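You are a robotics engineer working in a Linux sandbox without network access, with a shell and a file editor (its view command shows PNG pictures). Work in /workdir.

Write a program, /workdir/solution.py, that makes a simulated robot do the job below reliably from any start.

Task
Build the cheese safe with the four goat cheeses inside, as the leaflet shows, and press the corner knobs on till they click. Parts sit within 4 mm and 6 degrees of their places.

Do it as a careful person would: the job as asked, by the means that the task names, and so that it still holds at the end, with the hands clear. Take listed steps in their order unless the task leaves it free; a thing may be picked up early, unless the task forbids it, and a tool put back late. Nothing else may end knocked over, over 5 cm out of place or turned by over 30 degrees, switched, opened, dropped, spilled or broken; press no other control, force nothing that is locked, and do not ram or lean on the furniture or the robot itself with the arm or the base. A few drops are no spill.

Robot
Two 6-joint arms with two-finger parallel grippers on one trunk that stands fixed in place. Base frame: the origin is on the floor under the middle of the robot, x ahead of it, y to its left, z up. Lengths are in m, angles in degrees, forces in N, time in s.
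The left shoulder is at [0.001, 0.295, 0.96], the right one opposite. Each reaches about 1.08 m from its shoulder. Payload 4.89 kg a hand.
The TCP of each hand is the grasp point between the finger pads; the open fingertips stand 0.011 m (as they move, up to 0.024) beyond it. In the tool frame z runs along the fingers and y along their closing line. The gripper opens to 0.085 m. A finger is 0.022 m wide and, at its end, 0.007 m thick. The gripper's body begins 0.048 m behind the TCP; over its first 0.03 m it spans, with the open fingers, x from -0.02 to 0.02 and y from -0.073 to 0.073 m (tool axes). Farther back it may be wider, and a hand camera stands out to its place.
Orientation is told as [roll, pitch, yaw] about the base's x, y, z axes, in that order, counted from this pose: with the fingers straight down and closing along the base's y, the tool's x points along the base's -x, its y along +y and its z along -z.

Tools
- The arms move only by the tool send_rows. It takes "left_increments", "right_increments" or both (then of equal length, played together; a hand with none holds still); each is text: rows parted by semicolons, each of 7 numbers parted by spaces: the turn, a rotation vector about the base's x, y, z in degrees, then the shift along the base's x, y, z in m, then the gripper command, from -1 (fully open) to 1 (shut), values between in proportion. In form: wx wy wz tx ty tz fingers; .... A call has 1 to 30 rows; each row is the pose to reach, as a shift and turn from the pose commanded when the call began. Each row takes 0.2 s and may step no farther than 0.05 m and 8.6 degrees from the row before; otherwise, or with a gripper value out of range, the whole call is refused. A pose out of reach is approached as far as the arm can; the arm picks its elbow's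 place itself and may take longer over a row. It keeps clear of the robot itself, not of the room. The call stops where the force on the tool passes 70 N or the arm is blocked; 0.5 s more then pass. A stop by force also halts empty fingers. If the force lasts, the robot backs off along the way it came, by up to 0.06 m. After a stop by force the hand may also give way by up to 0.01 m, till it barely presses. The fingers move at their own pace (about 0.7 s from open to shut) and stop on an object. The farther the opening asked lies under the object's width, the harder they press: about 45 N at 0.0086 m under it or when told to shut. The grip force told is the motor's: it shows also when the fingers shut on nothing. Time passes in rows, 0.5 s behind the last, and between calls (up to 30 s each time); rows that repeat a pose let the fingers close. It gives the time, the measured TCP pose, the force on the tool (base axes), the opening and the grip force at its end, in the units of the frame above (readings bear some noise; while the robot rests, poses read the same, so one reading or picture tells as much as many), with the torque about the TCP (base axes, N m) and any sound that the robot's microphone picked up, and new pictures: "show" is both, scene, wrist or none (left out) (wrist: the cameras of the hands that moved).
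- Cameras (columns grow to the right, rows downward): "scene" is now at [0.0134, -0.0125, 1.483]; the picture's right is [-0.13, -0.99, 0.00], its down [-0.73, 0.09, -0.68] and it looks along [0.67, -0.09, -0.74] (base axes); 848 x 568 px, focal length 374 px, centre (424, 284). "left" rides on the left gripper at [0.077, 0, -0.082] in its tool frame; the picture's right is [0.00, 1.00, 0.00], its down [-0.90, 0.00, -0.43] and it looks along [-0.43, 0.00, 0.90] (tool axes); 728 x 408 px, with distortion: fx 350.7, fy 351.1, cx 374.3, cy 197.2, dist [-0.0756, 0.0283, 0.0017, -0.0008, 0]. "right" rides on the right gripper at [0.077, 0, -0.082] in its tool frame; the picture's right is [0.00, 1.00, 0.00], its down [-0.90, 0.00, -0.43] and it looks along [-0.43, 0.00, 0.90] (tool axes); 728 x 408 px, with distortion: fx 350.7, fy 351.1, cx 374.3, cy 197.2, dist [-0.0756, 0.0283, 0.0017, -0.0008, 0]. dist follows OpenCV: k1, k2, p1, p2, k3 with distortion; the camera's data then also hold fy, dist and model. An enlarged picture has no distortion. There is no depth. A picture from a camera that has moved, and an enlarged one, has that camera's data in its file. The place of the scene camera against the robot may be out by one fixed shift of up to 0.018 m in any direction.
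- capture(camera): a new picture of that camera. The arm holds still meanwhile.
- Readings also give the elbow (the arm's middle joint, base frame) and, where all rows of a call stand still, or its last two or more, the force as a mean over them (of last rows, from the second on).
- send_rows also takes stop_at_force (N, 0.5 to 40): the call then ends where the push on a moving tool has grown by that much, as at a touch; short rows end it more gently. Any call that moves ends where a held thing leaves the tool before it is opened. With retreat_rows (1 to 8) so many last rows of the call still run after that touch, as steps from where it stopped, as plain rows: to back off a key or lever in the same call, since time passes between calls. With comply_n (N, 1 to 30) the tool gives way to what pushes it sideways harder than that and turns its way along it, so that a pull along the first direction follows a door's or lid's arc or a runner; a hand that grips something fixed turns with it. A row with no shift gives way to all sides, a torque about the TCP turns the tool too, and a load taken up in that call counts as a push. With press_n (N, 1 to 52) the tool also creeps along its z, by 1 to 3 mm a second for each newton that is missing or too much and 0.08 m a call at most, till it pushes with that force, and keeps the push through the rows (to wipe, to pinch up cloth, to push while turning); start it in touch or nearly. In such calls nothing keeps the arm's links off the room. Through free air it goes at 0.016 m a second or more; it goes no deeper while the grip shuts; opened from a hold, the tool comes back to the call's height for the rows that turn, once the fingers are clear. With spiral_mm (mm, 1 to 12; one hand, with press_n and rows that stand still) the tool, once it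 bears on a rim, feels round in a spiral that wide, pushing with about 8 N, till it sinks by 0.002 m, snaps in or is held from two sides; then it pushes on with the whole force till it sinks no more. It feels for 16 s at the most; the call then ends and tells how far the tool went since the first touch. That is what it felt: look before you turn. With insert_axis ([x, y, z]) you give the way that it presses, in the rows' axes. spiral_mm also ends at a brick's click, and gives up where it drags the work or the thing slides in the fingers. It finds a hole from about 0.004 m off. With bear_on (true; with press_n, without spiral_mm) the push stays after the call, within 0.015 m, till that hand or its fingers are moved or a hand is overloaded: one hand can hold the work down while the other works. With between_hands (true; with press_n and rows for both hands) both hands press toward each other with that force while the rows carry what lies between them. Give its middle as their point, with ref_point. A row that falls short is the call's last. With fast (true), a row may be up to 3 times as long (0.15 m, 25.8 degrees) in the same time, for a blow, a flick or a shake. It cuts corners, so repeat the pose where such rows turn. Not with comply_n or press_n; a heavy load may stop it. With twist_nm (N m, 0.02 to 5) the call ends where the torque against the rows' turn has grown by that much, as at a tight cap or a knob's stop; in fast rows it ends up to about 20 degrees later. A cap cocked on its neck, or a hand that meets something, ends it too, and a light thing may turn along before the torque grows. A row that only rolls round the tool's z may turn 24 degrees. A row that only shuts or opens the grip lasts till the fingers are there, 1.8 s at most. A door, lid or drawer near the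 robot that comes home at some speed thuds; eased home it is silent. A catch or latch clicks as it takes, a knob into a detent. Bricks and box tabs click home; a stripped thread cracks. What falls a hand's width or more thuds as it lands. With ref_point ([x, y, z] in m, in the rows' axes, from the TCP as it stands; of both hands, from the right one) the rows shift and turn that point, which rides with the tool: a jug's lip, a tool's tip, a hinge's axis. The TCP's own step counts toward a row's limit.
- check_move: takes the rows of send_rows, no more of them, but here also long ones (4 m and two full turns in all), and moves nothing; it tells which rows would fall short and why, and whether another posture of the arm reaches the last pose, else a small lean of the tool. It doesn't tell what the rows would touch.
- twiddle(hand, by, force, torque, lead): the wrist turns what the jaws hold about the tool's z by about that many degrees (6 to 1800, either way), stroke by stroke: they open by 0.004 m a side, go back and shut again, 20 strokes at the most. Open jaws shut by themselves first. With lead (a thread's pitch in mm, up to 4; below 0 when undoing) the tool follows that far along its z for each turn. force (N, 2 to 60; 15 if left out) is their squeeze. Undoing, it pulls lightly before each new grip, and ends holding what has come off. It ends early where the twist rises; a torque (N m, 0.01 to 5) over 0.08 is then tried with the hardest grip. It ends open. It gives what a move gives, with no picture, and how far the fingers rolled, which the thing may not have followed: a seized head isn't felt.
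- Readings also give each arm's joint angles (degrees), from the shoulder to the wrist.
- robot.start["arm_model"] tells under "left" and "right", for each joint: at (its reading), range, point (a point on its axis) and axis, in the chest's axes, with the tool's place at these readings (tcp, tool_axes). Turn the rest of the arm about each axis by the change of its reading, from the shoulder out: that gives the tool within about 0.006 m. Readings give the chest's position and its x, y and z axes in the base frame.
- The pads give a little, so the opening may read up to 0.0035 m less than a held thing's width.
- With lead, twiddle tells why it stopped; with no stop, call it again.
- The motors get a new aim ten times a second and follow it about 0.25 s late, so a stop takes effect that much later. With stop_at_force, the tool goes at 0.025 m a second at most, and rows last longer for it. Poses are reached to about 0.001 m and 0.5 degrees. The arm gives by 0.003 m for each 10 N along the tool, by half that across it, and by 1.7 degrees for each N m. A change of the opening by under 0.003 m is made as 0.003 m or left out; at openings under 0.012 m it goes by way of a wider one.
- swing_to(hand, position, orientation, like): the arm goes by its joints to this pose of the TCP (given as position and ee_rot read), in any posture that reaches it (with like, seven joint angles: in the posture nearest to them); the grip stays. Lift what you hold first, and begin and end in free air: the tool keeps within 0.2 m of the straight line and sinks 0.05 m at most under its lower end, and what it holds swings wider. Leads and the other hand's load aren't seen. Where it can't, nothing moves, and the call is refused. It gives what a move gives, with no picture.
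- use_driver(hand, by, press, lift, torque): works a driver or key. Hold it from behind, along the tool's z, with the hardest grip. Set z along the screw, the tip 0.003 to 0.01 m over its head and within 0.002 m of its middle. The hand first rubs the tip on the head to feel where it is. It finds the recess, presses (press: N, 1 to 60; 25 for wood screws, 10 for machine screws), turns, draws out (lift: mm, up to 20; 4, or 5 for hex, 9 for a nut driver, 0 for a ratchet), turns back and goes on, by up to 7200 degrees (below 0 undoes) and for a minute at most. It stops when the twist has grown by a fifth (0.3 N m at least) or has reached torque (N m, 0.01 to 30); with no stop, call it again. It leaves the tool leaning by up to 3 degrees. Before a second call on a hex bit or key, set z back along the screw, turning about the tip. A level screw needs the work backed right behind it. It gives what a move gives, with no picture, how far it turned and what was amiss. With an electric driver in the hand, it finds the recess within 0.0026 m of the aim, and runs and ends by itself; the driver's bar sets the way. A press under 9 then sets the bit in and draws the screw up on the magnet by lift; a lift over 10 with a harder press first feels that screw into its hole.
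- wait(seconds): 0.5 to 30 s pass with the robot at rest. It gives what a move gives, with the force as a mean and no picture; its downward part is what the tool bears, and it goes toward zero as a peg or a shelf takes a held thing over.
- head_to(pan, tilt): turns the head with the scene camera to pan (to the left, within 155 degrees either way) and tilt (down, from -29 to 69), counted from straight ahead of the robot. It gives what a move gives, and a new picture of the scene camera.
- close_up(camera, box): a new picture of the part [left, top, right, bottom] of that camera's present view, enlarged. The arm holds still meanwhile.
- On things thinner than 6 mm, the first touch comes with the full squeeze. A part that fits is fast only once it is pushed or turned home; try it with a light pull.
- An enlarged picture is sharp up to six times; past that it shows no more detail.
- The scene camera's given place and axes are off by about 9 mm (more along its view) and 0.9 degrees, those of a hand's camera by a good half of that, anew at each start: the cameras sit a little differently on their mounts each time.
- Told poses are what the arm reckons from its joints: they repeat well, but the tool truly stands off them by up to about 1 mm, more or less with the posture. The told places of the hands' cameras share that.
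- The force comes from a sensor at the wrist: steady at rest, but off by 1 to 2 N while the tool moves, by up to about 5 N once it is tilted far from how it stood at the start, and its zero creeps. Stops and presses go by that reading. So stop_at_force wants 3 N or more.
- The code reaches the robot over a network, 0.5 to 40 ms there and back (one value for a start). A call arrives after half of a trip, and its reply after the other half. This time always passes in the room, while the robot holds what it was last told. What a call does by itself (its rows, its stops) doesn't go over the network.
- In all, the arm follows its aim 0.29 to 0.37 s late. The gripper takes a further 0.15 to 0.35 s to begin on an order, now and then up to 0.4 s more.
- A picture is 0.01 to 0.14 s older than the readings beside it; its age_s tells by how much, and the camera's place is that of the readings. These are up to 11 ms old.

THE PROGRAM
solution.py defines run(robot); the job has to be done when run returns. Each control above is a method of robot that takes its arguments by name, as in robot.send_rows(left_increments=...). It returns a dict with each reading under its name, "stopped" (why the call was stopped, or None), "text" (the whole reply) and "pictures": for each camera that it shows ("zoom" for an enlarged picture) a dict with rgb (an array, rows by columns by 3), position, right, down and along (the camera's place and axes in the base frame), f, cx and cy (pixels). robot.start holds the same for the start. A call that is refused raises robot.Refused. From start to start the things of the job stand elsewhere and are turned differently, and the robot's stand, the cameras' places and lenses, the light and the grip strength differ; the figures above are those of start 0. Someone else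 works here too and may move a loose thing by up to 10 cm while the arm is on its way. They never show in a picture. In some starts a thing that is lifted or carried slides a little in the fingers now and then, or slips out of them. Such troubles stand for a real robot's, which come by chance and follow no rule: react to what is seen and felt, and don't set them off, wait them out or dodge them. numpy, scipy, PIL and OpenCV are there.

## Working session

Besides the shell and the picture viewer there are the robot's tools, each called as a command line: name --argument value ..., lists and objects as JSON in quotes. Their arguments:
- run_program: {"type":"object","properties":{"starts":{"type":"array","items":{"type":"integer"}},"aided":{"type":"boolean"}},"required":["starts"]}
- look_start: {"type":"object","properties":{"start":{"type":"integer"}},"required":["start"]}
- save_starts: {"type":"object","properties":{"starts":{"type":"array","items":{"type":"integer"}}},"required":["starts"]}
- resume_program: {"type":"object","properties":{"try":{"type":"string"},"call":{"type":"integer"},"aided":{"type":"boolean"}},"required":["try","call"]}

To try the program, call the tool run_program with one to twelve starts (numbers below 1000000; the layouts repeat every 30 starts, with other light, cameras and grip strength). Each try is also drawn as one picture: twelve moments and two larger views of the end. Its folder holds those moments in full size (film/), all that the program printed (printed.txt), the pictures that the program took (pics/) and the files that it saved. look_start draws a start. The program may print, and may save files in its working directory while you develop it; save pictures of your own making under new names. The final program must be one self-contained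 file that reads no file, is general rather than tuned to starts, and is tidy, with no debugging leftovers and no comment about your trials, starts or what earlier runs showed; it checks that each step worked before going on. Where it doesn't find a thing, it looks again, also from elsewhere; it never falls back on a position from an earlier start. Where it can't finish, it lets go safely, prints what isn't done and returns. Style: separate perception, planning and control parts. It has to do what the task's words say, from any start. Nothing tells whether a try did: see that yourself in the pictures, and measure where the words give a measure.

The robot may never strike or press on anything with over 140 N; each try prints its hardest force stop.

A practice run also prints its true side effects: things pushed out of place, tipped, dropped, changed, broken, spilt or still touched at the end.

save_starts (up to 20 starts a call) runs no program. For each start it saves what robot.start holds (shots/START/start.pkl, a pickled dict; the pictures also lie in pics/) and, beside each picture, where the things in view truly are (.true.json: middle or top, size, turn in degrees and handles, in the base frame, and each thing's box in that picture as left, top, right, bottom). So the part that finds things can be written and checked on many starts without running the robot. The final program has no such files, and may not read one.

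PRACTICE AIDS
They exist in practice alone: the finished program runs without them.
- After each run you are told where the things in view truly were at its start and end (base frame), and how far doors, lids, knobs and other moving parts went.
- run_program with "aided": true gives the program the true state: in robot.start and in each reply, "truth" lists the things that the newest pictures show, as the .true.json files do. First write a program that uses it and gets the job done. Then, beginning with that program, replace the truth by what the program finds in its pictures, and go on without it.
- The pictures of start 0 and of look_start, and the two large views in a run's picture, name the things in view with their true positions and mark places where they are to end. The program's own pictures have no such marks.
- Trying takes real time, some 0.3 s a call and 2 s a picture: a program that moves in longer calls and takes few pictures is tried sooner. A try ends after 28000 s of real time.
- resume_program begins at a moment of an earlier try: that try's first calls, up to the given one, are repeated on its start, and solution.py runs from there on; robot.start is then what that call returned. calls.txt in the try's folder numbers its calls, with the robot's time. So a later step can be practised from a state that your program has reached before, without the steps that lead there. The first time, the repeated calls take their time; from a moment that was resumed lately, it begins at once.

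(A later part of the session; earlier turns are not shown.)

```bash
cd /workdir && cat src/30_view.py src/35_find.py
```

```text
# ======================================================================================
# Perception
# ======================================================================================

class View:
    """A picture, its camera, and the hand that stood in front of the camera."""

    DIRECTIONS = 8
    UNSEEN = -10000  # the pixel of a point that isn't in front of the camera

    def __init__(self, picture, mount=np.eye(4), hand=()):
        self.rgb = np.asarray(picture["rgb"], np.float32)
        axes = np.column_stack([picture["right"], picture["down"], picture["along"]])
        self.told = frame(Rotation.from_matrix(axes).as_matrix(), picture["position"])
        self.mount = mount
        self.hand = list(hand)
        self.focal = np.array([picture["f"], picture.get("fy", picture["f"])])
        self.middle = np.array([picture["cx"], picture["cy"]]) - 0.5
        self.distortion = picture.get("dist")
        self.size = np.array(self.rgb.shape[1::-1])

    @property
    def pose(self):
        return self.told @ self.mount

    def pixels(self, local):
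        """The pixels of points in the camera's frame."""
        depth = np.maximum(local[..., 2], 1e-3)
        x, y = (local[..., 0] / depth).clip(-2, 2), (local[..., 1] / depth).clip(-2, 2)
        if self.distortion is not None:
            k1, k2, p1, p2, k3 = self.distortion
            r2 = x * x + y * y
            scale = 1 + r2 * (k1 + r2 * (k2 + r2 * k3))
            x, y = (x * scale + 2 * p1 * x * y + p2 * (r2 + 2 * x * x),
                    y * scale + p1 * (r2 + 2 * y * y) + 2 * p2 * x * y)
        pixels = np.stack([x, y], axis=-1) * self.focal + self.middle
        return np.where(local[..., 2:] > 0.01, pixels, self.UNSEEN)

    def project(self, points):
        return self.pixels(apply(inverse(self.pose), points))

    def contains(self, pixels, border=3):
        return ((pixels >= border) & (pixels <= self.size - 1 - border)).all(axis=-1)

    def hidden(self, points, bodies):
        """Whether the hand or one of the bodies, (shape, pose) pairs, hides each point."""
        hidden = np.zeros(len(points), bool)
        eye = self.pose[:3, 3]
        sights = unit(points - eye)
        for shape, pose in [*self.hand, *bodies]:
            toward = apply(pose, shape.centre) - eye
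            if (toward @ toward - (sights @ toward) ** 2).min(initial=1) < (shape.radius + 0.001) ** 2:
                back = inverse(pose)
                hidden |= shape.hides(apply(back, points), apply(back, eye), -0.001)
        return hidden

    def channels(self):
        """Brightness and two colour differences, each scaled so that its grain has a slope of about 1."""
        red, green, blue = np.moveaxis(self.rgb, -1, 0)
        channels = np.dstack([(red + green + blue) / 3, red - green, green - blue])
        slopes = np.gradient(cv2.GaussianBlur(channels, (0, 0), 0.5, sigmaY=1.2), axis=1)[::3, ::3]
        grain = np.percentile(np.abs(slopes), 35, axis=(0, 1)) / 0.454
        return channels / np.maximum(grain, 0.3).astype(np.float32)

    def edge_maps(self):
        """For each direction, how clearly an edge that faces this way passes near each pixel."""
        down, across = np.gradient(cv2.GaussianBlur(self.channels, (0, 0), 0.8), axis=(0, 1))
        slopes = ((across + 1j * down) ** 2).sum(axis=2)
        doubled = np.exp(-2j * np.pi * np.arange(self.DIRECTIONS) / self.DIRECTIONS).astype(np.complex64)
        clear = clarity(np.sqrt(np.abs(slopes)))
        return np.array([cv2.blur(clear * (unit_slopes.real.clip(0) ** 2), (3, 3))
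                         for unit_slopes in doubled[:, None, None] * (slopes / (np.abs(slopes) + 1e-6))])

    def uncovered(self):
        """1 where the picture shows the room, 0 where it shows the hand."""
        mask = np.ones(self.rgb.shape[:2], np.float32)
        for shape, pose in self.hand:
            for solid in shape.solids:
                pixels = self.project(apply(pose, solid.corners)).round().astype(np.int32)
                if pixels.min() > self.UNSEEN:
                    cv2.fillConvexPoly(mask, cv2.convexHull(pixels), 0)
        return cv2.erode(mask, np.ones((7, 7)))

    def tones(self):
        """Lightness, yellowness and greenness. Their differences don't depend on exposure or colour cast."""
        red, green, blue = np.moveaxis(np.log(cv2.GaussianBlur(self.rgb, (0, 0), 0.8) + 12), -1, 0)
        return np.dstack([(red + green + blue) / 3, (red + green) / 2 - blue, green - red])

    def sample(self, image, points):
        return cv2.remap(image, self.project(points).astype(np.float32), None, cv2.INTER_LINEAR)

    def tones_at(self, points, bodies):
        """The tones of those points that the picture shows."""
        shown = self.contains(self.project(points)) & ~self.hidden(points, bodies)
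        return self.sample(self.tones, points[None])[0, shown]


def clarity(slope):
    """From 0 for a slope that may be grain to 1 for a sharp edge."""
    return (slope > 5) * slope / (slope + 12)


class EdgeSamples:
    """Points on a shape's visible outline, and the picture's edges on a line across each."""

    STEP = 0.5

    def __init__(self, view, shape, pose, others, reach=None, count=400):
        self.view, self.pose = view, pose
        eye = apply(inverse(pose), view.pose[:3, 3])
        starts, ends = shape.outline(eye)
        from_px, to_px = view.project(apply(pose, starts)), view.project(apply(pose, ends))
        lengths = np.linalg.norm(to_px - from_px, axis=1) * view.contains(from_px) * view.contains(to_px)
        totals = np.cumsum(lengths)
        self.spacing = max(3.0, totals[-1] / count)
        marks = np.arange(1.0, totals[-1], self.spacing)
        index = np.searchsorted(totals, marks)
        share = ((totals[index] - marks) / lengths[index])[:, None]
        self.points = ends[index] + share * (starts[index] - ends[index])
        if not len(marks):
            return
        shown = ~shape.hides(self.points, eye, 1e-4) & ~view.hidden(apply(pose, self.points), others)
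        self.points = self.points[shown]
        along = unit(to_px - from_px)[index[shown]]
        self.normals = along[:, ::-1] * (1, -1)
        self.origins = view.project(apply(pose, self.points))
        if reach and shown.any():
            self.pixel = np.linalg.norm(self.points - eye, axis=1).mean() / view.focal[0]
            self._scan(along, min(60.0, reach / self.pixel + 2.0))

    def support(self, shifts):
        """How much of the outline lies near edges of the picture after each of these shifts."""
        pixels = self.view.project(apply(self.pose, self.points + shifts[:, None])).round().astype(int)
        columns, rows = np.moveaxis(pixels.clip(0, self.view.size - 1), -1, 0)
        angles = np.arctan2(self.normals[:, 1], self.normals[:, 0])
        directions = np.round(angles / np.pi * View.DIRECTIONS).astype(int) % View.DIRECTIONS
        return self.spacing * self.view.edge_maps[directions, rows, columns].sum(axis=1)

    def _scan(self, along, span):
        """Finds the colour steps on each line: their offsets in pixels and their strengths."""
        steps = np.arange(-int(span / self.STEP) - 6, int(span / self.STEP) + 7) * self.STEP
        lines = self.origins[:, None] + steps[:, None] * self.normals[:, None]
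        profile = np.mean([
            cv2.remap(self.view.channels, (lines + side * along[:, None]).astype(np.float32), None,
                      cv2.INTER_CUBIC, borderMode=cv2.BORDER_REPLICATE)
            for side in (-1.5, 0.0, 1.5)], axis=0)
        slope = ndimage.gaussian_filter1d(profile, 1.5, axis=1, order=1) / self.STEP
        slope = np.linalg.norm(slope, axis=2)[:, 5:-5]
        before, here, after = slope[:, :-2], slope[:, 1:-1], slope[:, 2:]
        peak = (here > before) & (here >= after)
        bend = np.minimum(before - 2 * here + after, -1e-6)
        self.offsets = steps[6:-6] + self.STEP * (0.5 * (before - after) / bend).clip(-1, 1)
        self.strengths = peak * clarity(here)

    def predicted(self, pose, camera=None):
        """Where the points fall on their lines for another pose of the shape or the camera."""
        camera = self.view.pose if camera is None else camera
        pixels = self.view.pixels(apply(inverse(camera) @ pose, self.points))
        return np.einsum("ij,ij->i", pixels - self.origins, self.normals)

    def match(self, predicted, width):
        """The miss to the likeliest edge of each point, and how far that edge is trusted."""
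        misses = self.offsets - predicted[:, None]
        likely = self.strengths * np.exp(-0.5 * (misses / width) ** 2)
        best = np.arange(len(misses)), likely.argmax(axis=1)
        return misses[best], likely[best]


def adjust(sample, place, spread, reaches):
    """Finds the parameters that bring outlines onto the pictures' edges.

    sample(parameters, reach) gives EdgeSamples, place(parameters, samples) their predicted offsets,
    and spread is each parameter's standard deviation about zero. Returns the parameters, and for
    each view the pixels of outline that lie on an edge and those that show at all.
    """
    spread = np.asarray(spread, float)
    free = np.flatnonzero(spread)
    values = np.zeros(len(spread))
    for reach in reaches:
        groups = [group for group in sample(values, reach) if len(group.points) > 4]
        if not groups:
            return values, np.zeros(0), np.zeros(0)
        slopes = []
        for group in groups:
            base = place(values, group)
            slopes.append(np.column_stack([
                (place(values + 0.01 * spread * np.eye(len(spread))[k], group) - base) / 0.01
                for k in free]))
        for narrowing in (0.6, 0.6, 0.45, 0.45, 0.3, 0.3, 0.2, 0.2):
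            normal, pull = np.eye(len(free)), -values[free] / spread[free]
            for group, slope in zip(groups, slopes):
                width = max(1.0, narrowing * reach / group.pixel)
                misses, trust = group.match(place(values, group), width)
                weights = trust / (4 * width ** 2)
                normal += slope.T @ (slope * weights[:, None])
                pull += slope.T @ (misses * weights)
            values[free] += np.linalg.solve(normal, pull) * spread[free]
    matched = []
    for group in groups:
        width = max(1.0, 0.0004 / group.pixel)
        misses, trust = group.match(place(values, group), width)
        matched.append(group.spacing * np.sum((np.abs(misses) < width) & (trust > 0.12)))
    return values, np.array(matched), np.array([group.spacing * len(group.points) for group in groups])


@dataclass(eq=False)
class Fit:
    pose: np.ndarray
    matched: np.ndarray  # for each view, the pixels of outline that lie on edges
    shown: np.ndarray    # and all that it shows

    @property
    def length(self):
        return self.shown.sum()

    @property
    def quality(self):
        return self.matched.sum() / max(self.length, 1)

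    @property
    def convincing(self):
        return self.quality > 0.6 and self.length > 40

    @property
    def evidence(self):
        return self.length * (self.quality - 0.55)

    def witnesses(self, length):
        """How many views show at least that much of the outline, and bear it out."""
        return np.sum((self.shown > length) & (self.matched > 0.55 * self.shown))


def best_of(fits):
    return max(fits, key=lambda fit: fit.evidence)


def snap(shape, guesses, views, others, span=0.016, pitch=0.002):
    """The level shift of one of the guessed poses that puts most of the outline near edges."""
    offsets = np.arange(-span, span + pitch / 2, pitch)
    shifts = np.array(list(itertools.product(offsets, offsets, (0.0,))))
    scores = np.zeros((len(guesses), len(shifts)))
    for guess, score in zip(guesses, scores):
        groups = [EdgeSamples(view, shape, guess, others, count=120) for view in views]
        groups = [group for group in groups if len(group.points)]
        score += sum(group.support(shifts) for group in groups)
        score /= 20 + sum(group.spacing * len(group.points) for group in groups)
    guess, index = np.unravel_index(scores.argmax(), scores.shape)
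    return guesses[guess] @ shift(shifts[index])


def fit_shape(shape, guess, views, spread, others=(), axes=None, reaches=(0.005, 0.002, 0.001)):
    """Refines a pose. spread holds its three shifts and three turns about axes (or its own)."""
    axes = guess if axes is None else axes
    relative = inverse(axes) @ guess

    def posed(values):
        return axes @ shift(values[:3]) @ turn(values[3:]) @ relative

    values, *support = adjust(
        lambda values, reach: [EdgeSamples(view, shape, posed(values), others, reach) for view in views],
        lambda values, group: group.predicted(posed(values)), spread, reaches)
    return Fit(posed(values), *support)


def align(view, sights):
    """Takes out a view's own small turn, by known things: (shape, pose, the bodies around it)."""
    values = adjust(
        lambda values, reach: [EdgeSamples(view, *sight, reach, count=100) for sight in sights],
        lambda values, group: group.predicted(group.pose, view.pose @ turn(values)), (0.25, 0.25, 0.25),
        (0.002,))[0]
    view.mount = view.mount @ turn(values)


def fit_mount(shape, guess, views, doubt):
    """Corrects the views' mount, whose place is off by about doubt, by a shape that stands still."""
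    mount = views[0].mount

    def posed(values):
        return guess @ shift(values[:3]) @ turn(values[3:6])

    def mounted(values):
        return mount @ shift(values[6:9]) @ turn(values[9:])

    def sample(values, reach):
        for view in views:
            view.mount = mounted(values)
        return [EdgeSamples(view, shape, posed(values), (), reach) for view in views]

    values, *support = adjust(
        sample, lambda values, group: group.predicted(posed(values), group.view.told @ mounted(values)),
        (0.01, 0.01, 0.01, 0.2, 0.2, 2.0, doubt, doubt, doubt, 0.7, 0.7, 0.7), (0.02, 0.012, 0.005, 0.002, 0.001))
    for view in views:
        view.mount = mounted(values)
    return Fit(posed(values), *support)


def fit_pads(views):
    """Where the open pads seem to be, in the tool's frame, in views of the hand's camera."""
    views = [copy.copy(view) for view in views]
    for view in views:
        (_, tool), = view.hand
        view.told, view.hand = inverse(tool) @ view.told, []
    pads = open_pads()
    starts = itertools.product((-0.0015, 0.0015), (-0.001, 0.001), np.arange(-0.013, 0.014, 0.002))
    rough = best_of(fit_shape(pads, shift(start), views[:1], (0.001, 0.001, 0.001, 0, 0, 0), reaches=(0.002, 0.001))
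                    for start in starts)
    return fit_shape(pads, rough.pose, views, (0.001, 0.001, 0.001, 0, 0, 0), reaches=(0.001, 0.0005))


def calibrate(shape, guess, views):
    """Sets the true mount of the hand's camera in its views, and fits the shape that they show.

    The shape tells how the camera is turned; the pads tell better where it sits.
    """
    fit = fit_mount(shape, guess, views, 0.006)
    pads = fit_pads(views)
    note("pads", pads.pose[:3, 3], pads.quality)
    if pads.quality < 0.3:
        return fit
    for view in views:
        (_, tool), = view.hand
        view.mount = inverse(view.told) @ tool @ inverse(pads.pose) @ inverse(tool) @ view.pose
    return fit_mount(shape, fit.pose, views, 0.0002)
@dataclass
class Area:
    """A level rectangle to search in: its frame, its ranges along that frame's x and y, and a grid."""

    pose: np.ndarray
    xs: tuple
    ys: tuple
    pitch: float = 0.003

    def grid(self, height=0.0, rim=0):
        """The grid's points in the base frame, with rim more of them on each side."""
        xs, ys = (low + self.pitch * np.arange(-rim, round((high - low) / self.pitch) + 1 + rim)
                  for low, high in (self.xs, self.ys))
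        x, y = np.meshgrid(xs, ys)
        return apply(self.pose, np.dstack([x, y, np.full_like(x, height)]))


def rim_points(solid, count=20):
    """Points round the solid as seen from above, and the outward direction at each."""
    flat = np.unique(solid.corners[:, :2].round(6), axis=0)
    ring = flat[ConvexHull(flat).vertices]
    sides = np.roll(ring, -1, axis=0) - ring
    ends = np.cumsum(np.linalg.norm(sides, axis=1))
    marks = (np.arange(count) + 0.5) * ends[-1] / count
    index = np.searchsorted(ends, marks)
    along = unit(sides[index])
    return ring[index] + sides[index] - (ends[index] - marks)[:, None] * along, along[:, ::-1] * (1, -1)


def contrasts(kind, views, area, yaws):
    """For each turn and each place of the area's grid, how far it stands out the way this kind of part does."""
    rim = int((1.5 * kind.half_width + 0.03) / area.pitch)
    rows, columns = area.grid().shape[:2]
    scores = np.zeros((len(yaws), rows, columns), np.float32)
    for solid, height, tone in kind.contrasts:
        points, outward = rim_points(solid)
        pairs = np.stack([points - 0.8 * area.pitch * outward, points + 2 * area.pitch * outward], axis=1)
        total, weight = np.zeros_like(scores), np.full_like(scores, 0.25 * len(points))
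        grid = area.grid(height, rim)
        for view in views:
            seen = view.sample(view.uncovered, grid)
            layer = view.sample(view.tones, grid) @ np.float32(np.divide(tone, np.dot(tone, tone)))
            for index, yaw in enumerate(yaws):
                for pair in np.round(pairs @ turn(yaw * Z)[:2, :2].T / area.pitch).astype(int) + rim:
                    inside, outside = (np.s_[y:y + rows, x:x + columns] for x, y in pair)
                    valid = seen[inside] * seen[outside]
                    total[index] += valid * np.clip(layer[inside] - layer[outside], -0.5, 1)
                    weight[index] += valid
        scores += total / weight / len(kind.contrasts)
    return scores


def spot(kind, views, area, count):
    """The places in the area that look most like this kind of part, as (contrast, rough pose)."""
    period = min(kind.lookalike or kind.symmetry, 180)
    yaws = np.arange(0, period, 6 if kind.half_width > 0.03 else 30) if period else (0,)
    scores, cells = contrasts(kind, views, area, yaws), area.grid()
    best, best_yaw = scores.max(axis=0), np.take(yaws, scores.argmax(axis=0))
    peaks = np.argwhere((best == ndimage.maximum_filter(best, 7)) & (best > 0.2))
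    return [(best[peak], frame(area.pose[:3, :3], cells[peak]) @ turn(best_yaw[peak] * Z))
            for peak in sorted(map(tuple, peaks), key=lambda peak: -best[peak])[:count]]


def measure(kind, guess, views, others, doubt):
    """The fit of a part that stands level, about that far from the guess."""
    swing = min(8, np.degrees(doubt / kind.half_width)) if kind.symmetry else 0
    reaches = [reach for reach in (0.012, 0.006, 0.003, 0.0015, 0.001) if reach <= 2 * doubt]
    return fit_shape(kind.shape, guess, views, (doubt, doubt, 0.0005, 0, 0, swing), others, reaches=reaches)


def label_evidence(pose, views, others):
    """Above 0 if the views show the front panel's label where this pose has it, below 0 if they show none."""
    label, rail = (apply(pose, [(side * x, -0.004, z) for side in (-1, 1) for x in xs for z in (0.1095, 0.1125)])
                   for xs in (np.linspace(0.002, 0.028, 7), np.linspace(0.037, 0.053, 5)))
    total = 0.0
    for view in views:
        frontal = unit(label.mean(axis=0) - view.pose[:3, 3]) @ pose[:3, 1]
        tones = [view.tones_at(points, others) for points in (label, rail)]
        if frontal > 0.25 and min(map(len, tones)) > 6:
            paler = np.median(tones[0][:, 2]) - np.median(tones[1][:, 2])
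            total += frontal * (np.clip(paler / -REDDER[2], 0, 1) - 0.5)
    return total


def measure_surely(kind, guess, views, others):
    """Measures a part, and tries the shifts and turns after which it looks much the same."""
    fit = measure(kind, guess, views, others, 0.002)
    fit = best_of([fit, *(measure(kind, fit.pose @ shift(echo), views, others, 0.002) for echo in kind.echoes)])
    turns = np.arange(kind.lookalike, kind.symmetry, kind.lookalike) if kind.lookalike else ()
    fits = [fit, *(measure(kind, fit.pose @ turn(angle * Z), views, others, 0.001) for angle in turns)]
    note("facings", kind.name, [round(fit.evidence) for fit in fits], kind is FRONT and [round(label_evidence(fit.pose, views, others), 2) for fit in fits])
    return max(fits, key=lambda fit: label_evidence(fit.pose, views, others)) if kind is FRONT else best_of(fits)


def taken(point, bodies):
    return any(shape.gap(apply(inverse(pose), point)) < 0.009 for shape, pose in bodies)


def overlaps(kind, pose, bodies):
    points = apply(pose, kind.body.skin)
    return any(shape.gap(apply(inverse(other), points)).min() < -0.0025 for shape, other in bodies
               if distance(pose @ shift(kind.body.centre), other @ shift(shape.centre)) < kind.body.radius + shape.radius)


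def find(kind, count, views, area, others, witnesses):
    """The fits of up to count parts of a kind in the area, each borne out by that many views."""
    others, found = list(others), []
    turns = np.arange(-2, 3) * (3 if kind.half_width > 0.03 else 15) if kind.symmetry else (0,)
    guesses = (guess for _, guess in spot(kind, views, area, 300) if not taken(apply(guess, kind.body.centre), others))
    guesses, tried = itertools.islice(guesses, 8 + 4 * count), []

    def likely(fit):
        return (fit.length > 3000 * kind.shape.radius and fit.quality > 0.4 and not overlaps(kind, fit.pose, others)
                and contrasts(kind, views, Area(fit.pose, (0, 0), (0, 0)), (0,)).item() > 0.1)

    while len(found) < count:
        tried = [measure(kind, fit.pose, views, others, 0.002) for fit in tried if likely(fit)]
        for guess in guesses:
            snapped = snap(kind.shape, [guess @ turn(angle * Z) for angle in turns], views, others)
            tried.append(measure(kind, snapped, views, others, 0.002))
            if tried[-1].quality > 0.7 and likely(tried[-1]):
                break
        best = max(filter(likely, tried), key=lambda fit: fit.quality, default=None)
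        tried = [fit for fit in tried if fit is not best]
        best = best and measure_surely(kind, best.pose, views, others)
        if best is None or not best.convincing:
            break
        note("found", kind.name, len(tried), best.quality, best.length, best.witnesses(2000 * kind.shape.radius))
        if best.witnesses(2000 * kind.shape.radius) >= witnesses:
            found.append(best)
            others.append((kind.body, best.pose))
    return found


def find_floor(view):
    """The pose of the safe's floor in a picture of the whole table, or None."""
    fits = []
    for height in np.arange(0.55, 0.96, 0.05):
        area = Area(shift(height * Z), (0.3, 1.2), (-0.8, 0.8), 0.007)
        for contrast, guess in spot(FLOOR, [view], area, 2):
            fit = fit_shape(FLOOR.shape, guess, [view], (0.03, 0.03, 0.03, 0, 0, 5), reaches=(0.012, 0.006, 0.003))
            if contrast > 0.45 and fit.quality > 0.7:
                fits.append((contrast + fit.quality, fit.pose))
    return max(fits, key=lambda pair: pair[0])[1] if fits else None


def find_board(views, middle):
    """The grey board, whose edges run along the axes of a pose on it.

    Its x runs along its length, and its front, at -y, is the long side toward the robot.
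    """
    boards = []
    for angle in (0, 90, 180, 270):
        pose = middle @ turn(angle * Z)
        if pose[:2, 1] @ pose[:2, 3] < 0:
            continue
        grid = Area(pose, (-0.3, 0.3), (-0.32, 0.32), 0.004).grid()
        seen = [view.sample(view.uncovered, grid) for view in views]
        steps = [(layer[4:] - layer[:-4]) * mask[4:] * mask[:-4]
                 for layer, mask in zip((view.sample(view.tones[..., 1], grid) for view in views), seen)]
        rise = np.median(sum(steps) / (sum(mask[4:] * mask[:-4] for mask in seen) + 0.01), axis=1)
        across = apply(inverse(pose), grid[2:-2, 0])[:, 1]
        rise = ndimage.uniform_filter1d(rise, 3)
        front, back = np.argmax(-rise * (across < -0.06)), np.argmax(rise * (across > 0.06))
        boards.append((min(-rise[front], rise[back]), Area(pose, (-0.55, 0.55), (across[front], across[back]))))
    note("board", [round(float(b[0]), 2) for b in boards])
    return max(boards, key=lambda pair: pair[0])[1]
```

```bash
cd /workdir && cat src/38_world.py src/50_arm.py
```

```text
@dataclass(eq=False)
class Part:
    kind: Kind
    pose: np.ndarray


@functools.lru_cache(maxsize=None)
def skeleton(posts, roofed):
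    """The floor with the posts in the given slots, and perhaps the roof: what the safe is measured by."""
    pieces = [POST.shape.moved(POST.slots[slot]) for slot in posts]
    return sum(pieces + [ROOF.shape.moved(ROOF.slots[0])] * roofed, FLOOR.shape)


class World:
    """What is known of the table: the board, the safe so far, and the parts that are still loose."""

    BOARD_THICKNESS = 0.012
    STRAY = 0.12  # how far around its last place a thing is looked for

    def __init__(self, board):
        self.set_board(board)
        self.built = []   # (kind, slot) of each part in the safe
        self.loose = []
        self.stands = []  # a Part for each stand, of the kind that it is for

    def set_board(self, board):
        """Takes the table as endless, and all behind the board as the leaflet's."""
        back = board.ys[1]
        table = block(1.5, 1.5, -0.1, -self.BOARD_THICKNESS)
        slab = box(board.xs, board.ys, (-0.1, 0))
        leaflet = Solid([(x, back + y, z) for x in (-0.6, 0.6)
                         for y, z in ((0, 0), (0.05, 0.28), (0.3, 0.28), (0.3, 0))])
        self.board, self.floor = board, board.pose.copy()
        self.surroundings = (Shape([table, slab, leaflet]), board.pose)

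    def free_slots(self, kind):
        return [slot for slot in range(len(kind.slots)) if (kind, slot) not in self.built]

    def loose_parts(self, kind):
        return [part for part in self.loose if part.kind is kind]

    def missing(self, kind):
        return len(self.free_slots(kind)) - len(self.loose_parts(kind))

    def lose(self, part):
        self.loose = [other for other in self.loose if other is not part]

    def unknown(self):
        """The room over the board in which a missing part may stand, as a list of bodies."""
        heights = [kind.height for kind in LEAFLET_STEPS if self.missing(kind)]
        return [(Shape([box(self.board.xs, self.board.ys, (0, max(heights)))]), self.board.pose)] if heights else []

    def levels(self, kind):
        """The heights over the board of the tops that a stray part may stand on."""
        tops = (FLOOR_TOP, RACK_TOP, ROOF_TOP - WALL_TOP) if self.free_slots(ROOF) else (ROOF_TOP,)
        return (0.0, -self.BOARD_THICKNESS, *(() if kind.stand else tops))

    def skeleton(self):
        return skeleton(tuple(sorted(slot for kind, slot in self.built if kind is POST)), (ROOF, 0) in self.built)

    def contents(self):
        """The bodies in the safe that don't belong to its skeleton."""
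        return [(kind.body, self.floor @ kind.slots[slot]) for kind, slot in self.built
                if kind not in (POST, ROOF)]

    def around(self, without=None):
        """The bodies around the safe, save for one part and the stand that it is in."""
        stands = [stand for stand in self.stands if without is None or distance(stand.pose, without.pose) > 0.02]
        return ([(part.kind.body, part.pose) for part in self.loose if part is not without]
                + [(stand.kind.stand, stand.pose) for stand in stands])

    def bodies(self, without=None):
        """All bodies on the board, save for a loose part or a (kind, slot) in the safe."""
        built = [(kind.body, self.floor @ kind.slots[slot]) for kind, slot in self.built if (kind, slot) != without]
        return [(FLOOR.body, self.floor), *built, *self.around(without if isinstance(without, Part) else None)]

    def align(self, views):
        sights = [(self.skeleton(), self.floor, [*self.contents(), *self.around()]),
                  *((part.kind.shape, part.pose, self.bodies(part)) for part in self.loose)]
        for view in views:
            align(view, sights)

    def find(self, kind, count, views, area, witnesses, without=None):
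        others = [(shape, pose) for shape, pose in self.bodies(without) if shape is not kind.stand]
        return find(kind, count, views, area, others, witnesses)

    def search(self, kind, views, levels=(0.0,), witnesses=2):
        """Adds the loose parts of a kind that are still missing, standing at one of these heights."""
        front, back = self.board.ys
        for level in levels:
            area = Area(self.board.pose @ shift(level * Z), self.board.xs, (front - 0.04, back + 0.06))
            for fit in self.find(kind, self.missing(kind), views, area, witnesses) if self.missing(kind) else ():
                self.loose.append(Part(kind, fit.pose))
                if kind.stand and all(distance(fit.pose, stand.pose) > 0.02 for stand in self.stands):
                    self.stands.append(Part(kind, fit.pose))

    def find_near(self, part, views):
        area = Area(part.pose, (-self.STRAY, self.STRAY), (-self.STRAY, self.STRAY))
        return self.find(part.kind, 1, views, area, 1, part)

    def measure_loose(self, part, views):
        """Fits a loose part anew, also round about in case it was moved. If it is gone, it counts as missing."""
        fit = measure_surely(part.kind, part.pose, views, self.bodies(part))
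        if fit.quality < 0.8:
            fit = max([fit, *self.find_near(part, views)], key=lambda fit: fit.quality)
        if fit.convincing and (part.kind is not FRONT or abs(yaw_of(inverse(part.pose) @ fit.pose)) < 60):
            part.pose = fit.pose
        else:
            self.lose(part)
        return fit

    def notice_moves(self, views, without):
        """Follows those other loose parts that the views show elsewhere now; tells whether there were any."""
        moved = False
        for part in self.loose:
            if part is without or part.kind.stand:
                continue
            fit = measure(part.kind, part.pose, views, self.bodies(part), 0.002)
            if fit.length > 4000 * part.kind.shape.radius and fit.quality < 0.45:
                found = self.find_near(part, views)
                note("gone", part.kind.name, fit.quality, fit.length, [fit.quality for fit in found])
                if found and found[0].quality > 0.75:
                    part.pose, moved = found[0].pose, True
        return moved

    def read_label(self, views):
        """Turns the loose front panel the way that its label shows; tells whether the views show that."""
        for part in self.loose_parts(FRONT):
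            poses = part.pose, part.pose @ turn(180 * Z)
            evidence = [label_evidence(pose, views, self.bodies(part)) for pose in poses]
            note("label", evidence)
            part.pose = poses[np.argmax(evidence)]
            return max(evidence) > 0.05
        return False

    def take_stock(self, kind, floor, views):
        """Checks the slots of a kind against the views. A part that is off its place counts as loose."""
        spread = (0.003, 0.003, 0.0015, 0.5, 0.5, 2 * bool(kind.symmetry))
        for slot, seat in enumerate(kind.slots):
            filled = (kind, slot) in self.built
            if not filled and not self.missing(kind):
                continue
            fit = fit_shape(kind.shape, floor @ seat, views, spread, self.bodies((kind, slot)),
                            reaches=(0.006, 0.003, 0.0015, 0.001))
            note("placed", kind.name, fit, floor @ seat, slot)
            if fit.length < 3000 * kind.shape.radius or 0.4 < fit.quality < 0.7:
                continue
            rotation, vector = difference(floor @ seat, fit.pose)
            sits = fit.convincing and np.linalg.norm(vector) < 0.003 and np.linalg.norm(rotation) < 4
            self.built = [entry for entry in self.built if entry != (kind, slot)]
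            if sits and (filled or kind is not KNOB):
                self.built.append((kind, slot))
            elif fit.convincing:
                self.loose.append(Part(kind, levelled(fit.pose)))

    def measure_safe(self, views, taken_up=None, held=()):
        """Fits the safe, also round about in case it was moved.

        The pose's slight tilt is the wrist's, and holds for these views alone.
        """

        def fitted(guess, doubt, reaches):
            moved = guess @ inverse(self.floor)
            others = [*((shape, moved @ pose) for shape, pose in self.contents()),
                      *self.around(taken_up), *held]
            return fit_shape(self.skeleton(), guess, views, (doubt, doubt, 0.0007, 0.25, 0.25, 250 * doubt), others,
                             reaches=reaches)

        fit = fitted(self.floor, 0.002, (0.004, 0.002, 0.001))
        if fit.quality < 0.7:
            kind, level = (FLOOR, 0) if self.free_slots(ROOF) else (ROOF, WALL_TOP)
            area = Area(self.floor @ shift(level * Z), (-self.STRAY, self.STRAY), (-self.STRAY, self.STRAY))
            for _, pose in spot(kind, views, area, 5):
                quarter = 90 * (yaw_of(inverse(self.floor) @ pose) > 45)
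                found = fitted(pose @ shift(-level * Z) @ turn(-quarter * Z), 0.006, (0.012, 0.006, 0.003, 0.001))
                if found.length > 300 and found.quality > max(fit.quality + 0.1, 0.7):
                    fit = found
        if fit.convincing:
            self.floor = levelled(fit.pose)
            self.floor[2, 3] = self.board.pose[2, 3]
        return fit


def measure_held(kind, grip, tool, views, others):
    """Fits the part in the hand, which may have slid along the pads or turned between them."""
    guess = tool @ inverse(grip)
    upward = guess[:3, 2]
    closing = unit(np.cross(upward, np.cross(tool[:3, 1], upward)))
    pads = frame(np.column_stack([np.cross(closing, upward), closing, upward]), apply(guess, kind.hold.height * Z))
    twist = 0.5 if kind.symmetry else 0

    def fitted(along, down, swing):
        slid = pads @ shift((along, 0, -down)) @ turn(swing * Y) @ inverse(pads)
        return fit_shape(kind.shape, slid @ guess, views, (0.0012, 0.0005, 0.0008, 0.25, 0.6, twist), others,
                         axes=slid @ pads, reaches=(0.003, 0.0015, 0.001, 0.0006))

    firm = fitted(0, 0, 0)
    if firm.quality > 0.87:
        return firm
    starts = [*itertools.product((0,), (0, 0.004, 0.008, 0.012), (-6, -3, 0, 3, 6)),
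              *itertools.product((-0.013, -0.008, -0.004, 0.004, 0.008, 0.013), (0, 0.005), (0,))]
    slipped = max((fitted(*start) for start in starts), key=lambda fit: fit.quality)
    return slipped if slipped.quality > firm.quality + 0.06 else firm




# ======================================================================================
# Control
# ======================================================================================

class Mishap(Exception):
    """A step went wrong; the text says how."""


def steps(start, goal, length=0.049):
    """The poses of a straight move, no farther apart than a row may be."""
    rotation, vector = difference(start, goal)
    count = int(np.ceil(max(np.linalg.norm(vector) / length, np.linalg.norm(rotation) / 8.5, 0.5)))
    return [displaced(start, rotation * share, vector * share) for share in np.arange(1, count + 1) / count]


def nearest_on(line, pose):
    """The pose on a line of poses that is nearest to this one."""
    options = []
    for start, end in zip(line, line[1:]):
        rotation, vector = difference(start, end)
        share = np.clip((pose - start)[:3, 3] @ vector / max(vector @ vector, 1e-12), 0, 1)
        options.append(displaced(start, share * rotation, share * vector))
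    return min(options, key=lambda option: distance(option, pose))


class Arm:
    """One arm with its gripper and its camera."""

    CALL_ROWS = 30

    def __init__(self, robot, side):
        self.robot = robot
        self.side = side
        self.readings = robot.start
        self.aim = self.pose  # the commanded pose, which rows count from
        self.opening = FULL_OPENING
        self.mount = np.eye(4)
        self.strength = 45.0  # the full grip's force
        self.clicks = 0

    def reading(self, name):
        return self.readings[f"{self.side}_{name}"]

    @property
    def pose(self):
        rotation = Rotation.from_euler("xyz", self.reading("ee_rot"), degrees=True)
        return frame(rotation.as_matrix(), self.reading("position")) @ DOWN

    @property
    def width(self):
        return self.reading("gripper_width")

    def holds(self, kind, force=1.0):
        return abs(self.width - kind.hold.width) < 0.003 and self.reading("gripper_force") > force

    def play(self, *poses, **options):
        """Moves through the poses, and tells whether that went without a stop."""
        rows = [row for a, b in zip([self.aim, *poses], poses) for row in steps(a, b)]
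        fingers_command = 1 - 2 * self.opening / FULL_OPENING
        start = self.aim
        for first in range(0, len(rows), self.CALL_ROWS):
            batch = rows[first:first + self.CALL_ROWS]
            text = ";".join(" ".join(f"{value:.5f}" for value in np.r_[(*difference(start, row), fingers_command)])
                            for row in batch)
            self.readings = self.robot.send_rows(**{f"{self.side}_increments": text}, **options)
            self.clicks += bool(re.search(r"heard:.*(snap|click)", self.readings["text"]))
            if self.readings["stopped"]:
                self._reckon_aim(nearest_on([start, *batch], self.pose))
                return False
            start = batch[-1]
        self._reckon_aim(start)
        return True

    def _reckon_aim(self, expected):
        """The joints stick a little, so small misses are taken over only in part."""
        rotation, vector = difference(expected, self.pose)
        share = 0.25 if np.linalg.norm(vector) < 0.003 and np.linalg.norm(rotation) < 1.5 else 1
        self.aim = displaced(expected, share * rotation, share * vector)

    def move(self, *poses):
        """Moves through the poses, in what should be free air."""
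        for way in (poses, poses[-1:]):
            if not self.play(*way):
                raise Mishap(f"the arm was {self.readings['stopped']}")
            if distance(self.pose, poses[-1]) < 0.003:
                return
        raise Mishap("the arm fell short of its aim")

    def push_down(self, goal, force):
        """Goes over the goal and down to it and beyond, until something bears that force."""
        self.play(at_height(goal, self.aim), raised(goal, -0.004 - 0.0005 * force),
                  stop_at_force=force)
        return self.pose[2, 3] - goal[2, 3]

    def set_opening(self, opening):
        self.opening = opening
        self.play(self.aim)

    def grip(self, kind):
        """Closes the fingers on a part, gently if it is soft, and tells whether they hold it."""
        hold = kind.hold
        if hold.squeeze is None:
            self.set_opening(0.0)
            self.strength = max(self.reading("gripper_force"), 15.0)
        else:
            self.set_opening(hold.width - max(0.0022, 0.0006 + 0.0095 * hold.squeeze / self.strength))
            for _ in range(4):
                before = self.width
                if self.play(self.aim) and abs(self.width - before) < 0.0005:
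                    break
        return self.holds(kind, force=2.5)

    def look(self):
        picture = self.robot.capture(camera=self.side)["pictures"][self.side]
        return View({**picture, "position": apply(self.pose, CAMERA_PLACE)}, self.mount,
                    [(fingers(round(self.width, 3)), self.pose)])
```

```bash
cd /workdir && cat src/40_plan.py
```

```text
# ======================================================================================
# Planning
# ======================================================================================

ROW_SHIFT, ROW_TURN = 0.045, 8.2
HOVER = 0.012


def raised(pose, height):
    return shift(height * Z) @ pose


def at_height(pose, other):
    return raised(pose, other[2, 3] - pose[2, 3])


def backed_off(tool, length):
    return tool @ shift(-length * Z)


def stand_off(kind):
    """How far behind its grasp the hand stops to look at a part."""
    return kind.height - kind.hold.height + kind.hold.depth + 0.035


def entry_height(kind):
    """How far above its place a part is brought through the open air."""
    return HOVER + (PIN_TOP - FLOOR_TOP if kind in (PANEL, FRONT) else kind.travel)


def leaning(spin, lean):
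    """The tool turned about the upright, with its fingers leaning away from the camera's side."""
    return turn(spin * Z) @ turn(-lean * Y) @ DOWN


@functools.lru_cache(maxsize=None)
def grips(kind):
    """The tool's poses in the part's frame, by spin and lean, and the leans."""
    hold = kind.hold
    leans = np.arange(hold.leans[0], hold.leans[1] + 1, 5)
    drops = hold.depth * np.cos(np.radians(leans)) + FINGER_HALF_WIDTH * np.abs(np.sin(np.radians(leans)))
    heights = np.maximum(hold.height, hold.lowest + drops)
    return np.array([[backed_off(raised(leaning(spin, lean), height), fingertip(hold.width) - hold.depth)
                      for lean, height in zip(leans, heights)]
                     for spin in np.arange(0, 360, hold.step)]), leans


class Kinematics:
    """The arm's joints for poses of the tool, in the posture that it starts in."""

    LINK_RADIUS = 0.05

    def __init__(self, start, side):
        model = start["arm_model"][side]
        points = np.array(model["point"]) + start["chest position"]
        sideways = np.array(model["axis"][1])
        tcp = np.array(model["tcp"]) + start["chest position"]
        forward = np.array(model["axis"][6])
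        self.shoulder = np.array([*points[0, :2], points[1, 2]])
        self.offset = (points[5] - self.shoulder) @ sideways
        self.span = sum(np.linalg.norm(np.cross(points[b] - points[a], sideways)) for a, b in ((1, 3), (3, 4)))
        self.tool = (tcp - points[5]) @ forward
        self.wrist = np.linalg.norm(tcp - self.tool * forward - points[5])
        self.roll_limit = model["range"][6][1] - 5

    def solve(self, tools):
        """For each pose: the reach to spare, the tool's spin with its turns counted, and points in the arm."""
        axes = tools[..., :3, :3]
        centre = tools[..., :3, 3] - self.tool * axes[..., 2]
        x, y, _ = np.moveaxis(centre - self.shoulder, -1, 0)
        heading = np.arctan2(y, x) - np.arcsin(np.clip(self.offset / np.hypot(x, y), -1, 1))
        sideways = np.stack([-np.sin(heading), np.cos(heading), 0 * heading], axis=-1)
        ahead = unit(np.cross(axes[..., 2], sideways))
        bend = centre - self.wrist * ahead
        forearm = bend - self.offset * sideways
        roll = np.degrees(np.arctan2((axes[..., 1] * ahead).sum(-1), -(axes[..., 0] * ahead).sum(-1)))
        spare = self.span - np.linalg.norm(forearm - self.shoulder, axis=-1)
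        joints = [centre + 0.07 * axes[..., 2], centre, bend, forearm, (2 * forearm + self.shoulder) / 3]
        links = [a + share * (b - a) for a, b in zip(joints, joints[1:]) for share in (0, 0.33, 0.67)]
        return (np.where(np.abs(roll) < self.roll_limit, spare, -1), np.degrees(heading) - roll,
                np.stack(links, axis=-2))

    def coordinates(self, tool):
        """Position, lean (a level rotation vector) and spin; straight lines in these suit the wrist."""
        upward = -tool[:3, 2]
        lean = unit(np.cross(Z, upward)) * angle_between(Z, upward)
        spin = yaw_of(turn(-lean) @ tool @ DOWN)
        spin += 360 * np.round((self.solve(tool)[1] - spin) / 360)
        return np.array([*tool[:3, 3], *lean[:2], spin])

    @staticmethod
    def poses(coordinates):
        poses = np.tile(np.eye(4), (len(coordinates), 1, 1))
        poses[:, :3, :3] = (Rotation.from_rotvec(coordinates[:, 3:] * (1, 1, 0), degrees=True)
                            * Rotation.from_rotvec(coordinates[:, 3:] * Z, degrees=True)).as_matrix()
        poses[:, :3, 3] = coordinates[:, :3]
        return poses @ DOWN


class Obstacles:
    """Bodies to keep clear of, with their faces in the base frame."""

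    def __init__(self, bodies):
        self.solids = []
        for shape, pose in bodies:
            for solid in shape.solids:
                normals = solid.planes[:, :3] @ pose[:3, :3].T
                corners = apply(pose, solid.corners)
                self.solids.append((normals, solid.planes[:, 3] - normals @ pose[:3, 3],
                                    corners.min(axis=0), corners.max(axis=0)))

    def gaps(self, points, far):
        """How far each point is from the nearest body, up to far."""
        flat = points.reshape(-1, 3)
        gaps = np.full(len(flat), far)
        columns = flat.T.copy()
        for normals, offsets, low, high in self.solids:
            near = np.flatnonzero(columns[2] < high[2] + far)
            for axis in (0, 1):
                values = columns[axis, near]
                near = near[(values > low[axis] - far) & (values < high[axis] + far)]
            gaps[near] = np.minimum(gaps[near], (flat[near] @ normals.T + offsets).max(axis=1))
        return gaps.reshape(points.shape[:-1])


@dataclass
class Job:
    """One part to be put into one slot."""

    part: Part
    slot: int
    grip: np.ndarray  # the tool in the part's frame
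    seat: np.ndarray  # the part in the floor's frame

    @property
    def kind(self):
        return self.part.kind

    def hover(self, floor):
        """The tool's pose from which the camera sees both the part and its place."""
        above = raised(floor @ self.seat @ self.grip, entry_height(self.kind))
        return shift(-self.kind.aside * unit(above[:3, 0] * (X + Y))) @ above


@dataclass
class Route:
    line: np.ndarray  # its corners, in the coordinates of Kinematics
    rows: list        # the tool's poses
    cost: float


class Planner:
    """Chooses grasps, viewpoints and routes that the arm reaches without touching anything."""

    SPARE_REACH = 0.006
    IMPOSSIBLE = 1e4

    def __init__(self, kinematics, world):
        self.kinematics = kinematics
        self.world = world

    def obstacles(self, without=None, extra=()):
        return Obstacles([self.world.surroundings, *self.world.bodies(without), *extra])

    def lift(self, part):
        """How far a part has to be raised to get clear of the safe, its stand or the board."""
        kind, place = part.kind, apply(inverse(self.world.floor), part.pose[:3, 3])
        if np.abs(place[:2]).max() < FLOOR.half_width:
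            return max(0, kind.slots[0][2, 3] + entry_height(kind) - place[2] - 0.003)
        return max(0, HOVER + (kind.stand.corners[:, 2].max() if kind.stand else 0) - place[2])

    def clearance(self, tools, skin, obstacles, far=0.025):
        """The least gap of the skin (points in the tool's frame) and the arm; -1 where out of reach."""
        spare, _, links = self.kinematics.solve(tools)
        reached = spare > self.SPARE_REACH
        points = skin @ tools[reached, :3, :3].swapaxes(-1, -2) + tools[reached, None, :3, 3]
        radius = self.kinematics.LINK_RADIUS
        gaps = np.full(spare.shape, -1.0)
        gaps[reached] = np.minimum(obstacles.gaps(points, far).min(axis=-1),
                                   obstacles.gaps(links[reached], far + radius).min(axis=-1) - radius)
        return gaps

    def grip_costs(self, kind, pose, rise, obstacles):
        """How bad each grip is for a part that stands at the pose and is lifted or lowered by rise."""
        tools = pose @ grips(kind)[0]
        stages = [tools, *(backed_off(tools, length) for length in (0.008, 0.025, stand_off(kind))),
                  raised(tools, rise)]
        spare = np.min([self.kinematics.solve(stage)[0] for stage in stages], axis=0)
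        costs = np.where(spare > self.SPARE_REACH, 1500 * np.maximum(0.03 - spare, 0), self.IMPOSSIBLE)
        for stage, wanted in zip(stages, (0.002, 0.008, 0.008, 0.016)):
            possible = costs < self.IMPOSSIBLE
            gaps = self.clearance(stage[possible], hand(kind.hold.opening).skin, obstacles, 0.016)
            costs[possible] += np.where(gaps > 0.002, 2000 * np.maximum(wanted - gaps, 0), self.IMPOSSIBLE)
        return costs, self.kinematics.solve(tools)[1]

    def jobs(self, kind, here):
        """Ways to put a loose part of this kind into a free slot, the best first.

        Parts are shared out so that the last slot can still be filled when the others are.
        """
        world, (tools, leans) = self.world, grips(kind)
        parts, slots = world.loose_parts(kind), world.free_slots(kind)
        picks = [self.grip_costs(kind, part.pose, self.lift(part), self.obstacles()) for part in parts]
        places = [self.grip_costs(kind, world.floor @ kind.slots[slot], entry_height(kind), self.obstacles(
            extra=[(kind.body, world.floor @ kind.slots[other]) for other in slots])) for slot in slots]
        turns = np.arange(0, 360, kind.symmetry or kind.hold.step)
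        spin_now = self.kinematics.solve(here)[1]
        totals = np.empty((len(parts), len(slots), len(turns), *tools.shape[:2]))
        for i, j, k in np.ndindex(totals.shape[:3]):
            pick_cost, pick_spin = picks[i]
            place_cost, place_spin = (np.roll(values, -round(turns[k] / kind.hold.step), axis=0)
                                      for values in places[j])
            totals[i, j, k] = (pick_cost + place_cost + np.abs(leans) + 0.3 * np.abs(place_spin - pick_spin)
                               + 0.05 * np.abs(pick_spin - spin_now))
        shared = np.full(totals.shape[:2], 500.0)
        shared[linear_sum_assignment(np.minimum(totals.min(axis=(2, 3, 4)), self.IMPOSSIBLE))] = 0
        shared += 600 * np.array([[distance(part.pose, world.floor)] for part in parts])
        totals += shared[:, :, None, None, None]
        offered = set()
        for flat in np.argsort(totals, axis=None)[:np.sum(totals < self.IMPOSSIBLE)]:
            i, j, k, spin, lean = np.unravel_index(flat, totals.shape)
            manner = i, spin * kind.hold.step // 60
            if manner not in offered:
                offered.add(manner)
                note("job", kind.name, slots[j], turns[k], spin * kind.hold.step, leans[lean], totals.flat[flat])
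                yield totals.flat[flat], Job(parts[i], slots[j], tools[spin, lean],
                                             kind.slots[slots[j]] @ turn(turns[k] * Z))

    def choose(self, kind, here):
        """The best job, counting the way to its slot, or None."""
        options = []
        for count, (cost, job) in enumerate(self.jobs(kind, here)):
            if count >= 20 or len(options) >= 3 or any(total < cost + 60 for total, _ in options):
                break
            lifted = raised(job.part.pose @ job.grip, self.lift(job.part))
            route = self.carry_route(job, lifted, job.hover(self.world.floor))
            if route:
                options.append((cost + 2 * route.cost, job))
                note("option", route.cost, len(route.rows))
        return min(options, key=lambda option: option[0])[1] if options else None

    def carry_route(self, job, start, goal):
        body = apply(inverse(job.grip), job.kind.body.skin)
        obstacles = self.obstacles(job.part, [(job.kind.stand, stand.pose) for stand in self.world.stands
                                              if stand.kind is job.kind])
        return self.route(start, goal, np.vstack([hand(job.kind.hold.width).skin, body]), obstacles,
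                          inverse(job.grip)[:3, 3])

    def viewpoint(self, target, heading, lean, obstacles):
        """A pose high over the target with the camera on it, at about that heading and lean; or None."""
        swings, tilts, heights = np.array(list(itertools.product(
            np.arange(-180, 180, 15), np.arange(-20, 41, 10), (0.3, 0.27, 0.24)))).T
        tools = np.array([leaning(heading + swing, tilt) for swing, tilt in zip(swings, tilts)])
        cameras, sights = tools[:, :3, :3] @ CAMERA_PLACE, tools[:, :3, :3] @ turn(-17 * Y)[:3, 2]
        tools[:, :3, 3] = target - cameras + sights * ((heights + cameras[:, 2]) / sights[:, 2])[:, None]
        gaps = self.clearance(tools, hand(FULL_OPENING).skin, obstacles)
        usable = (gaps > 0.02) & (self.kinematics.solve(tools)[0] > 0.015)
        costs = 0.3 * np.abs(swings) + np.abs(tilts - lean) - 300 * heights + self.IMPOSSIBLE * ~usable
        return tools[np.argmin(costs)] if usable.any() else None

    @staticmethod
    def detours(start, goal, count):
        """Lines of six corners from start to goal: straight, over the top, and round about."""
        upward, way = np.eye(6)[2], goal - start
        lines = [[start] * 3 + [goal] * 3]
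        for top in max(start[2], goal[2]) + np.arange(0, 0.25, 0.02):
            above = start + (top - start[2]) * upward, goal + (top - goal[2]) * upward
            for share in (0, 0.2, 0.4, 0.6):
                climb = above[0] + share * (above[1] - above[0])
                lines.append([start, climb + (start[2] - top) * upward, climb, above[1], goal, goal])
        generator = np.random.default_rng(0)
        rises = generator.uniform(0, 0.16, (count, 2, 1)) * generator.integers(0, 2, (count, 2, 1))
        vias = start + np.sort(generator.uniform(-0.3, 1.3, (count, 2))).clip(0, 1)[..., None] * way
        vias[..., :2] += generator.normal(0, 0.05, (count, 1, 2)) + generator.normal(0, 0.025, (count, 2, 2))
        vias[..., 2] += 0.18 * generator.uniform(0, 1, (count, 1)) ** 2
        vias[::2, 0, 2] = start[2] + rises[::2, 0, 0]
        ends = np.array([start, goal]) + rises * upward
        return np.array(lines + [[start, first, *via, last, goal] for (first, last), via in zip(ends, vias)])

    def efforts(self, lines, load):
        """The rows that each line takes. They count more where a load (a point in the tool's frame)
        is high up, or could fall off the table."""
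        legs = np.diff(lines, axis=1)
        rows = np.ceil(np.maximum(np.linalg.norm(legs[..., :3], axis=2) / ROW_SHIFT,
                                  np.linalg.norm(legs[..., 3:], axis=2) / ROW_TURN) - 0.01)
        rows += 0.7 * (rows > 0)
        if load is not None:
            board, places = self.world.board, self.kinematics.poses(lines.reshape(-1, 6)) @ (*load, 1)
            _, across, height = apply(inverse(board.pose), places[:, :3]).T
            risks = (25 * height + 150 * np.maximum(board.ys[0] + 0.04 - across, 0)).reshape(lines.shape[:2])
            rows *= 1 + (risks[:, 1:] + risks[:, :-1]) / 2
        return rows.sum(axis=1)

    def route(self, start, goal, skin, obstacles, load=None):
        """A quick way from start to goal with room to spare, or None."""
        kinematics = self.kinematics
        ends = kinematics.coordinates(start), kinematics.coordinates(goal)
        end_gaps = self.clearance(np.array([start, goal]), skin, obstacles)

        def room(samples):
            gaps = self.clearance(kinematics.poses(samples), skin, obstacles)
            unavoidable = np.minimum(*(gap + 0.25 * np.linalg.norm(samples[:, :3] - end[:3], axis=1)
                                       for gap, end in zip(end_gaps, ends)))
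            return np.min(gaps[gaps < unavoidable - 0.001], initial=0.025)

        def improved(best, lines):
            for effort, line in sorted(zip(self.efforts(lines, load), lines), key=lambda pair: pair[0]):
                if best and effort > best.cost:
                    break
                rows = to_rows(line)
                steps = np.arange(0.25, len(rows) - 0.99, 0.25)
                samples = np.column_stack([np.interp(steps, np.arange(len(rows)), column) for column in rows.T])
                for stride in (7, 1):
                    least = room(samples[stride // 2::stride])
                    cost = effort + 1000 * (0.025 - least)
                    if least < 0.005 or best and cost > best.cost:
                        break
                else:
                    best = Route(line, list(kinematics.poses(rows[1:])), cost)
            return best

        best = improved(None, self.detours(*ends, 200)) or improved(None, self.detours(*ends, 1000))
        generator = np.random.default_rng(0)
        for _ in range(6 if best and load is not None else 0):
            best = improved(best, variations(best.line, generator))
        return best


def variations(line, generator, count=40):
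    """Lines like this one, with some of the inner corners moved a little or toward a neighbour."""
    lines = np.tile(line, (count, 1, 1))
    lines[:, 1:-1, :3] += generator.normal(0, 0.015, (count, 4, 3)) * generator.integers(0, 2, (count, 4, 1))
    for other in lines:
        corner = generator.integers(1, 5)
        other[corner] += min(generator.uniform(0, 2), 1) * (other[corner + generator.choice((-1, 1))] - other[corner])
    return lines


def to_rows(line):
    """Cuts a line of corners into rows; the arm waits a row at each sharp corner so as not to cut it."""
    rows, previous = [line[0]], np.zeros(3)
    for start, end in zip(line, line[1:]):
        step = end - start
        size = max(np.linalg.norm(step[:3]) / ROW_SHIFT, np.linalg.norm(step[3:]) / ROW_TURN)
        if size < 0.01:
            continue
        if previous.any() and angle_between(previous, step[:3]) > 35:
            rows.append(start)
        rows += list(np.linspace(start, end, int(np.ceil(size)) + 1)[1:])
        previous = step[:3]
    return np.array(rows + [line[-1]] * (len(rows) == 1))
```

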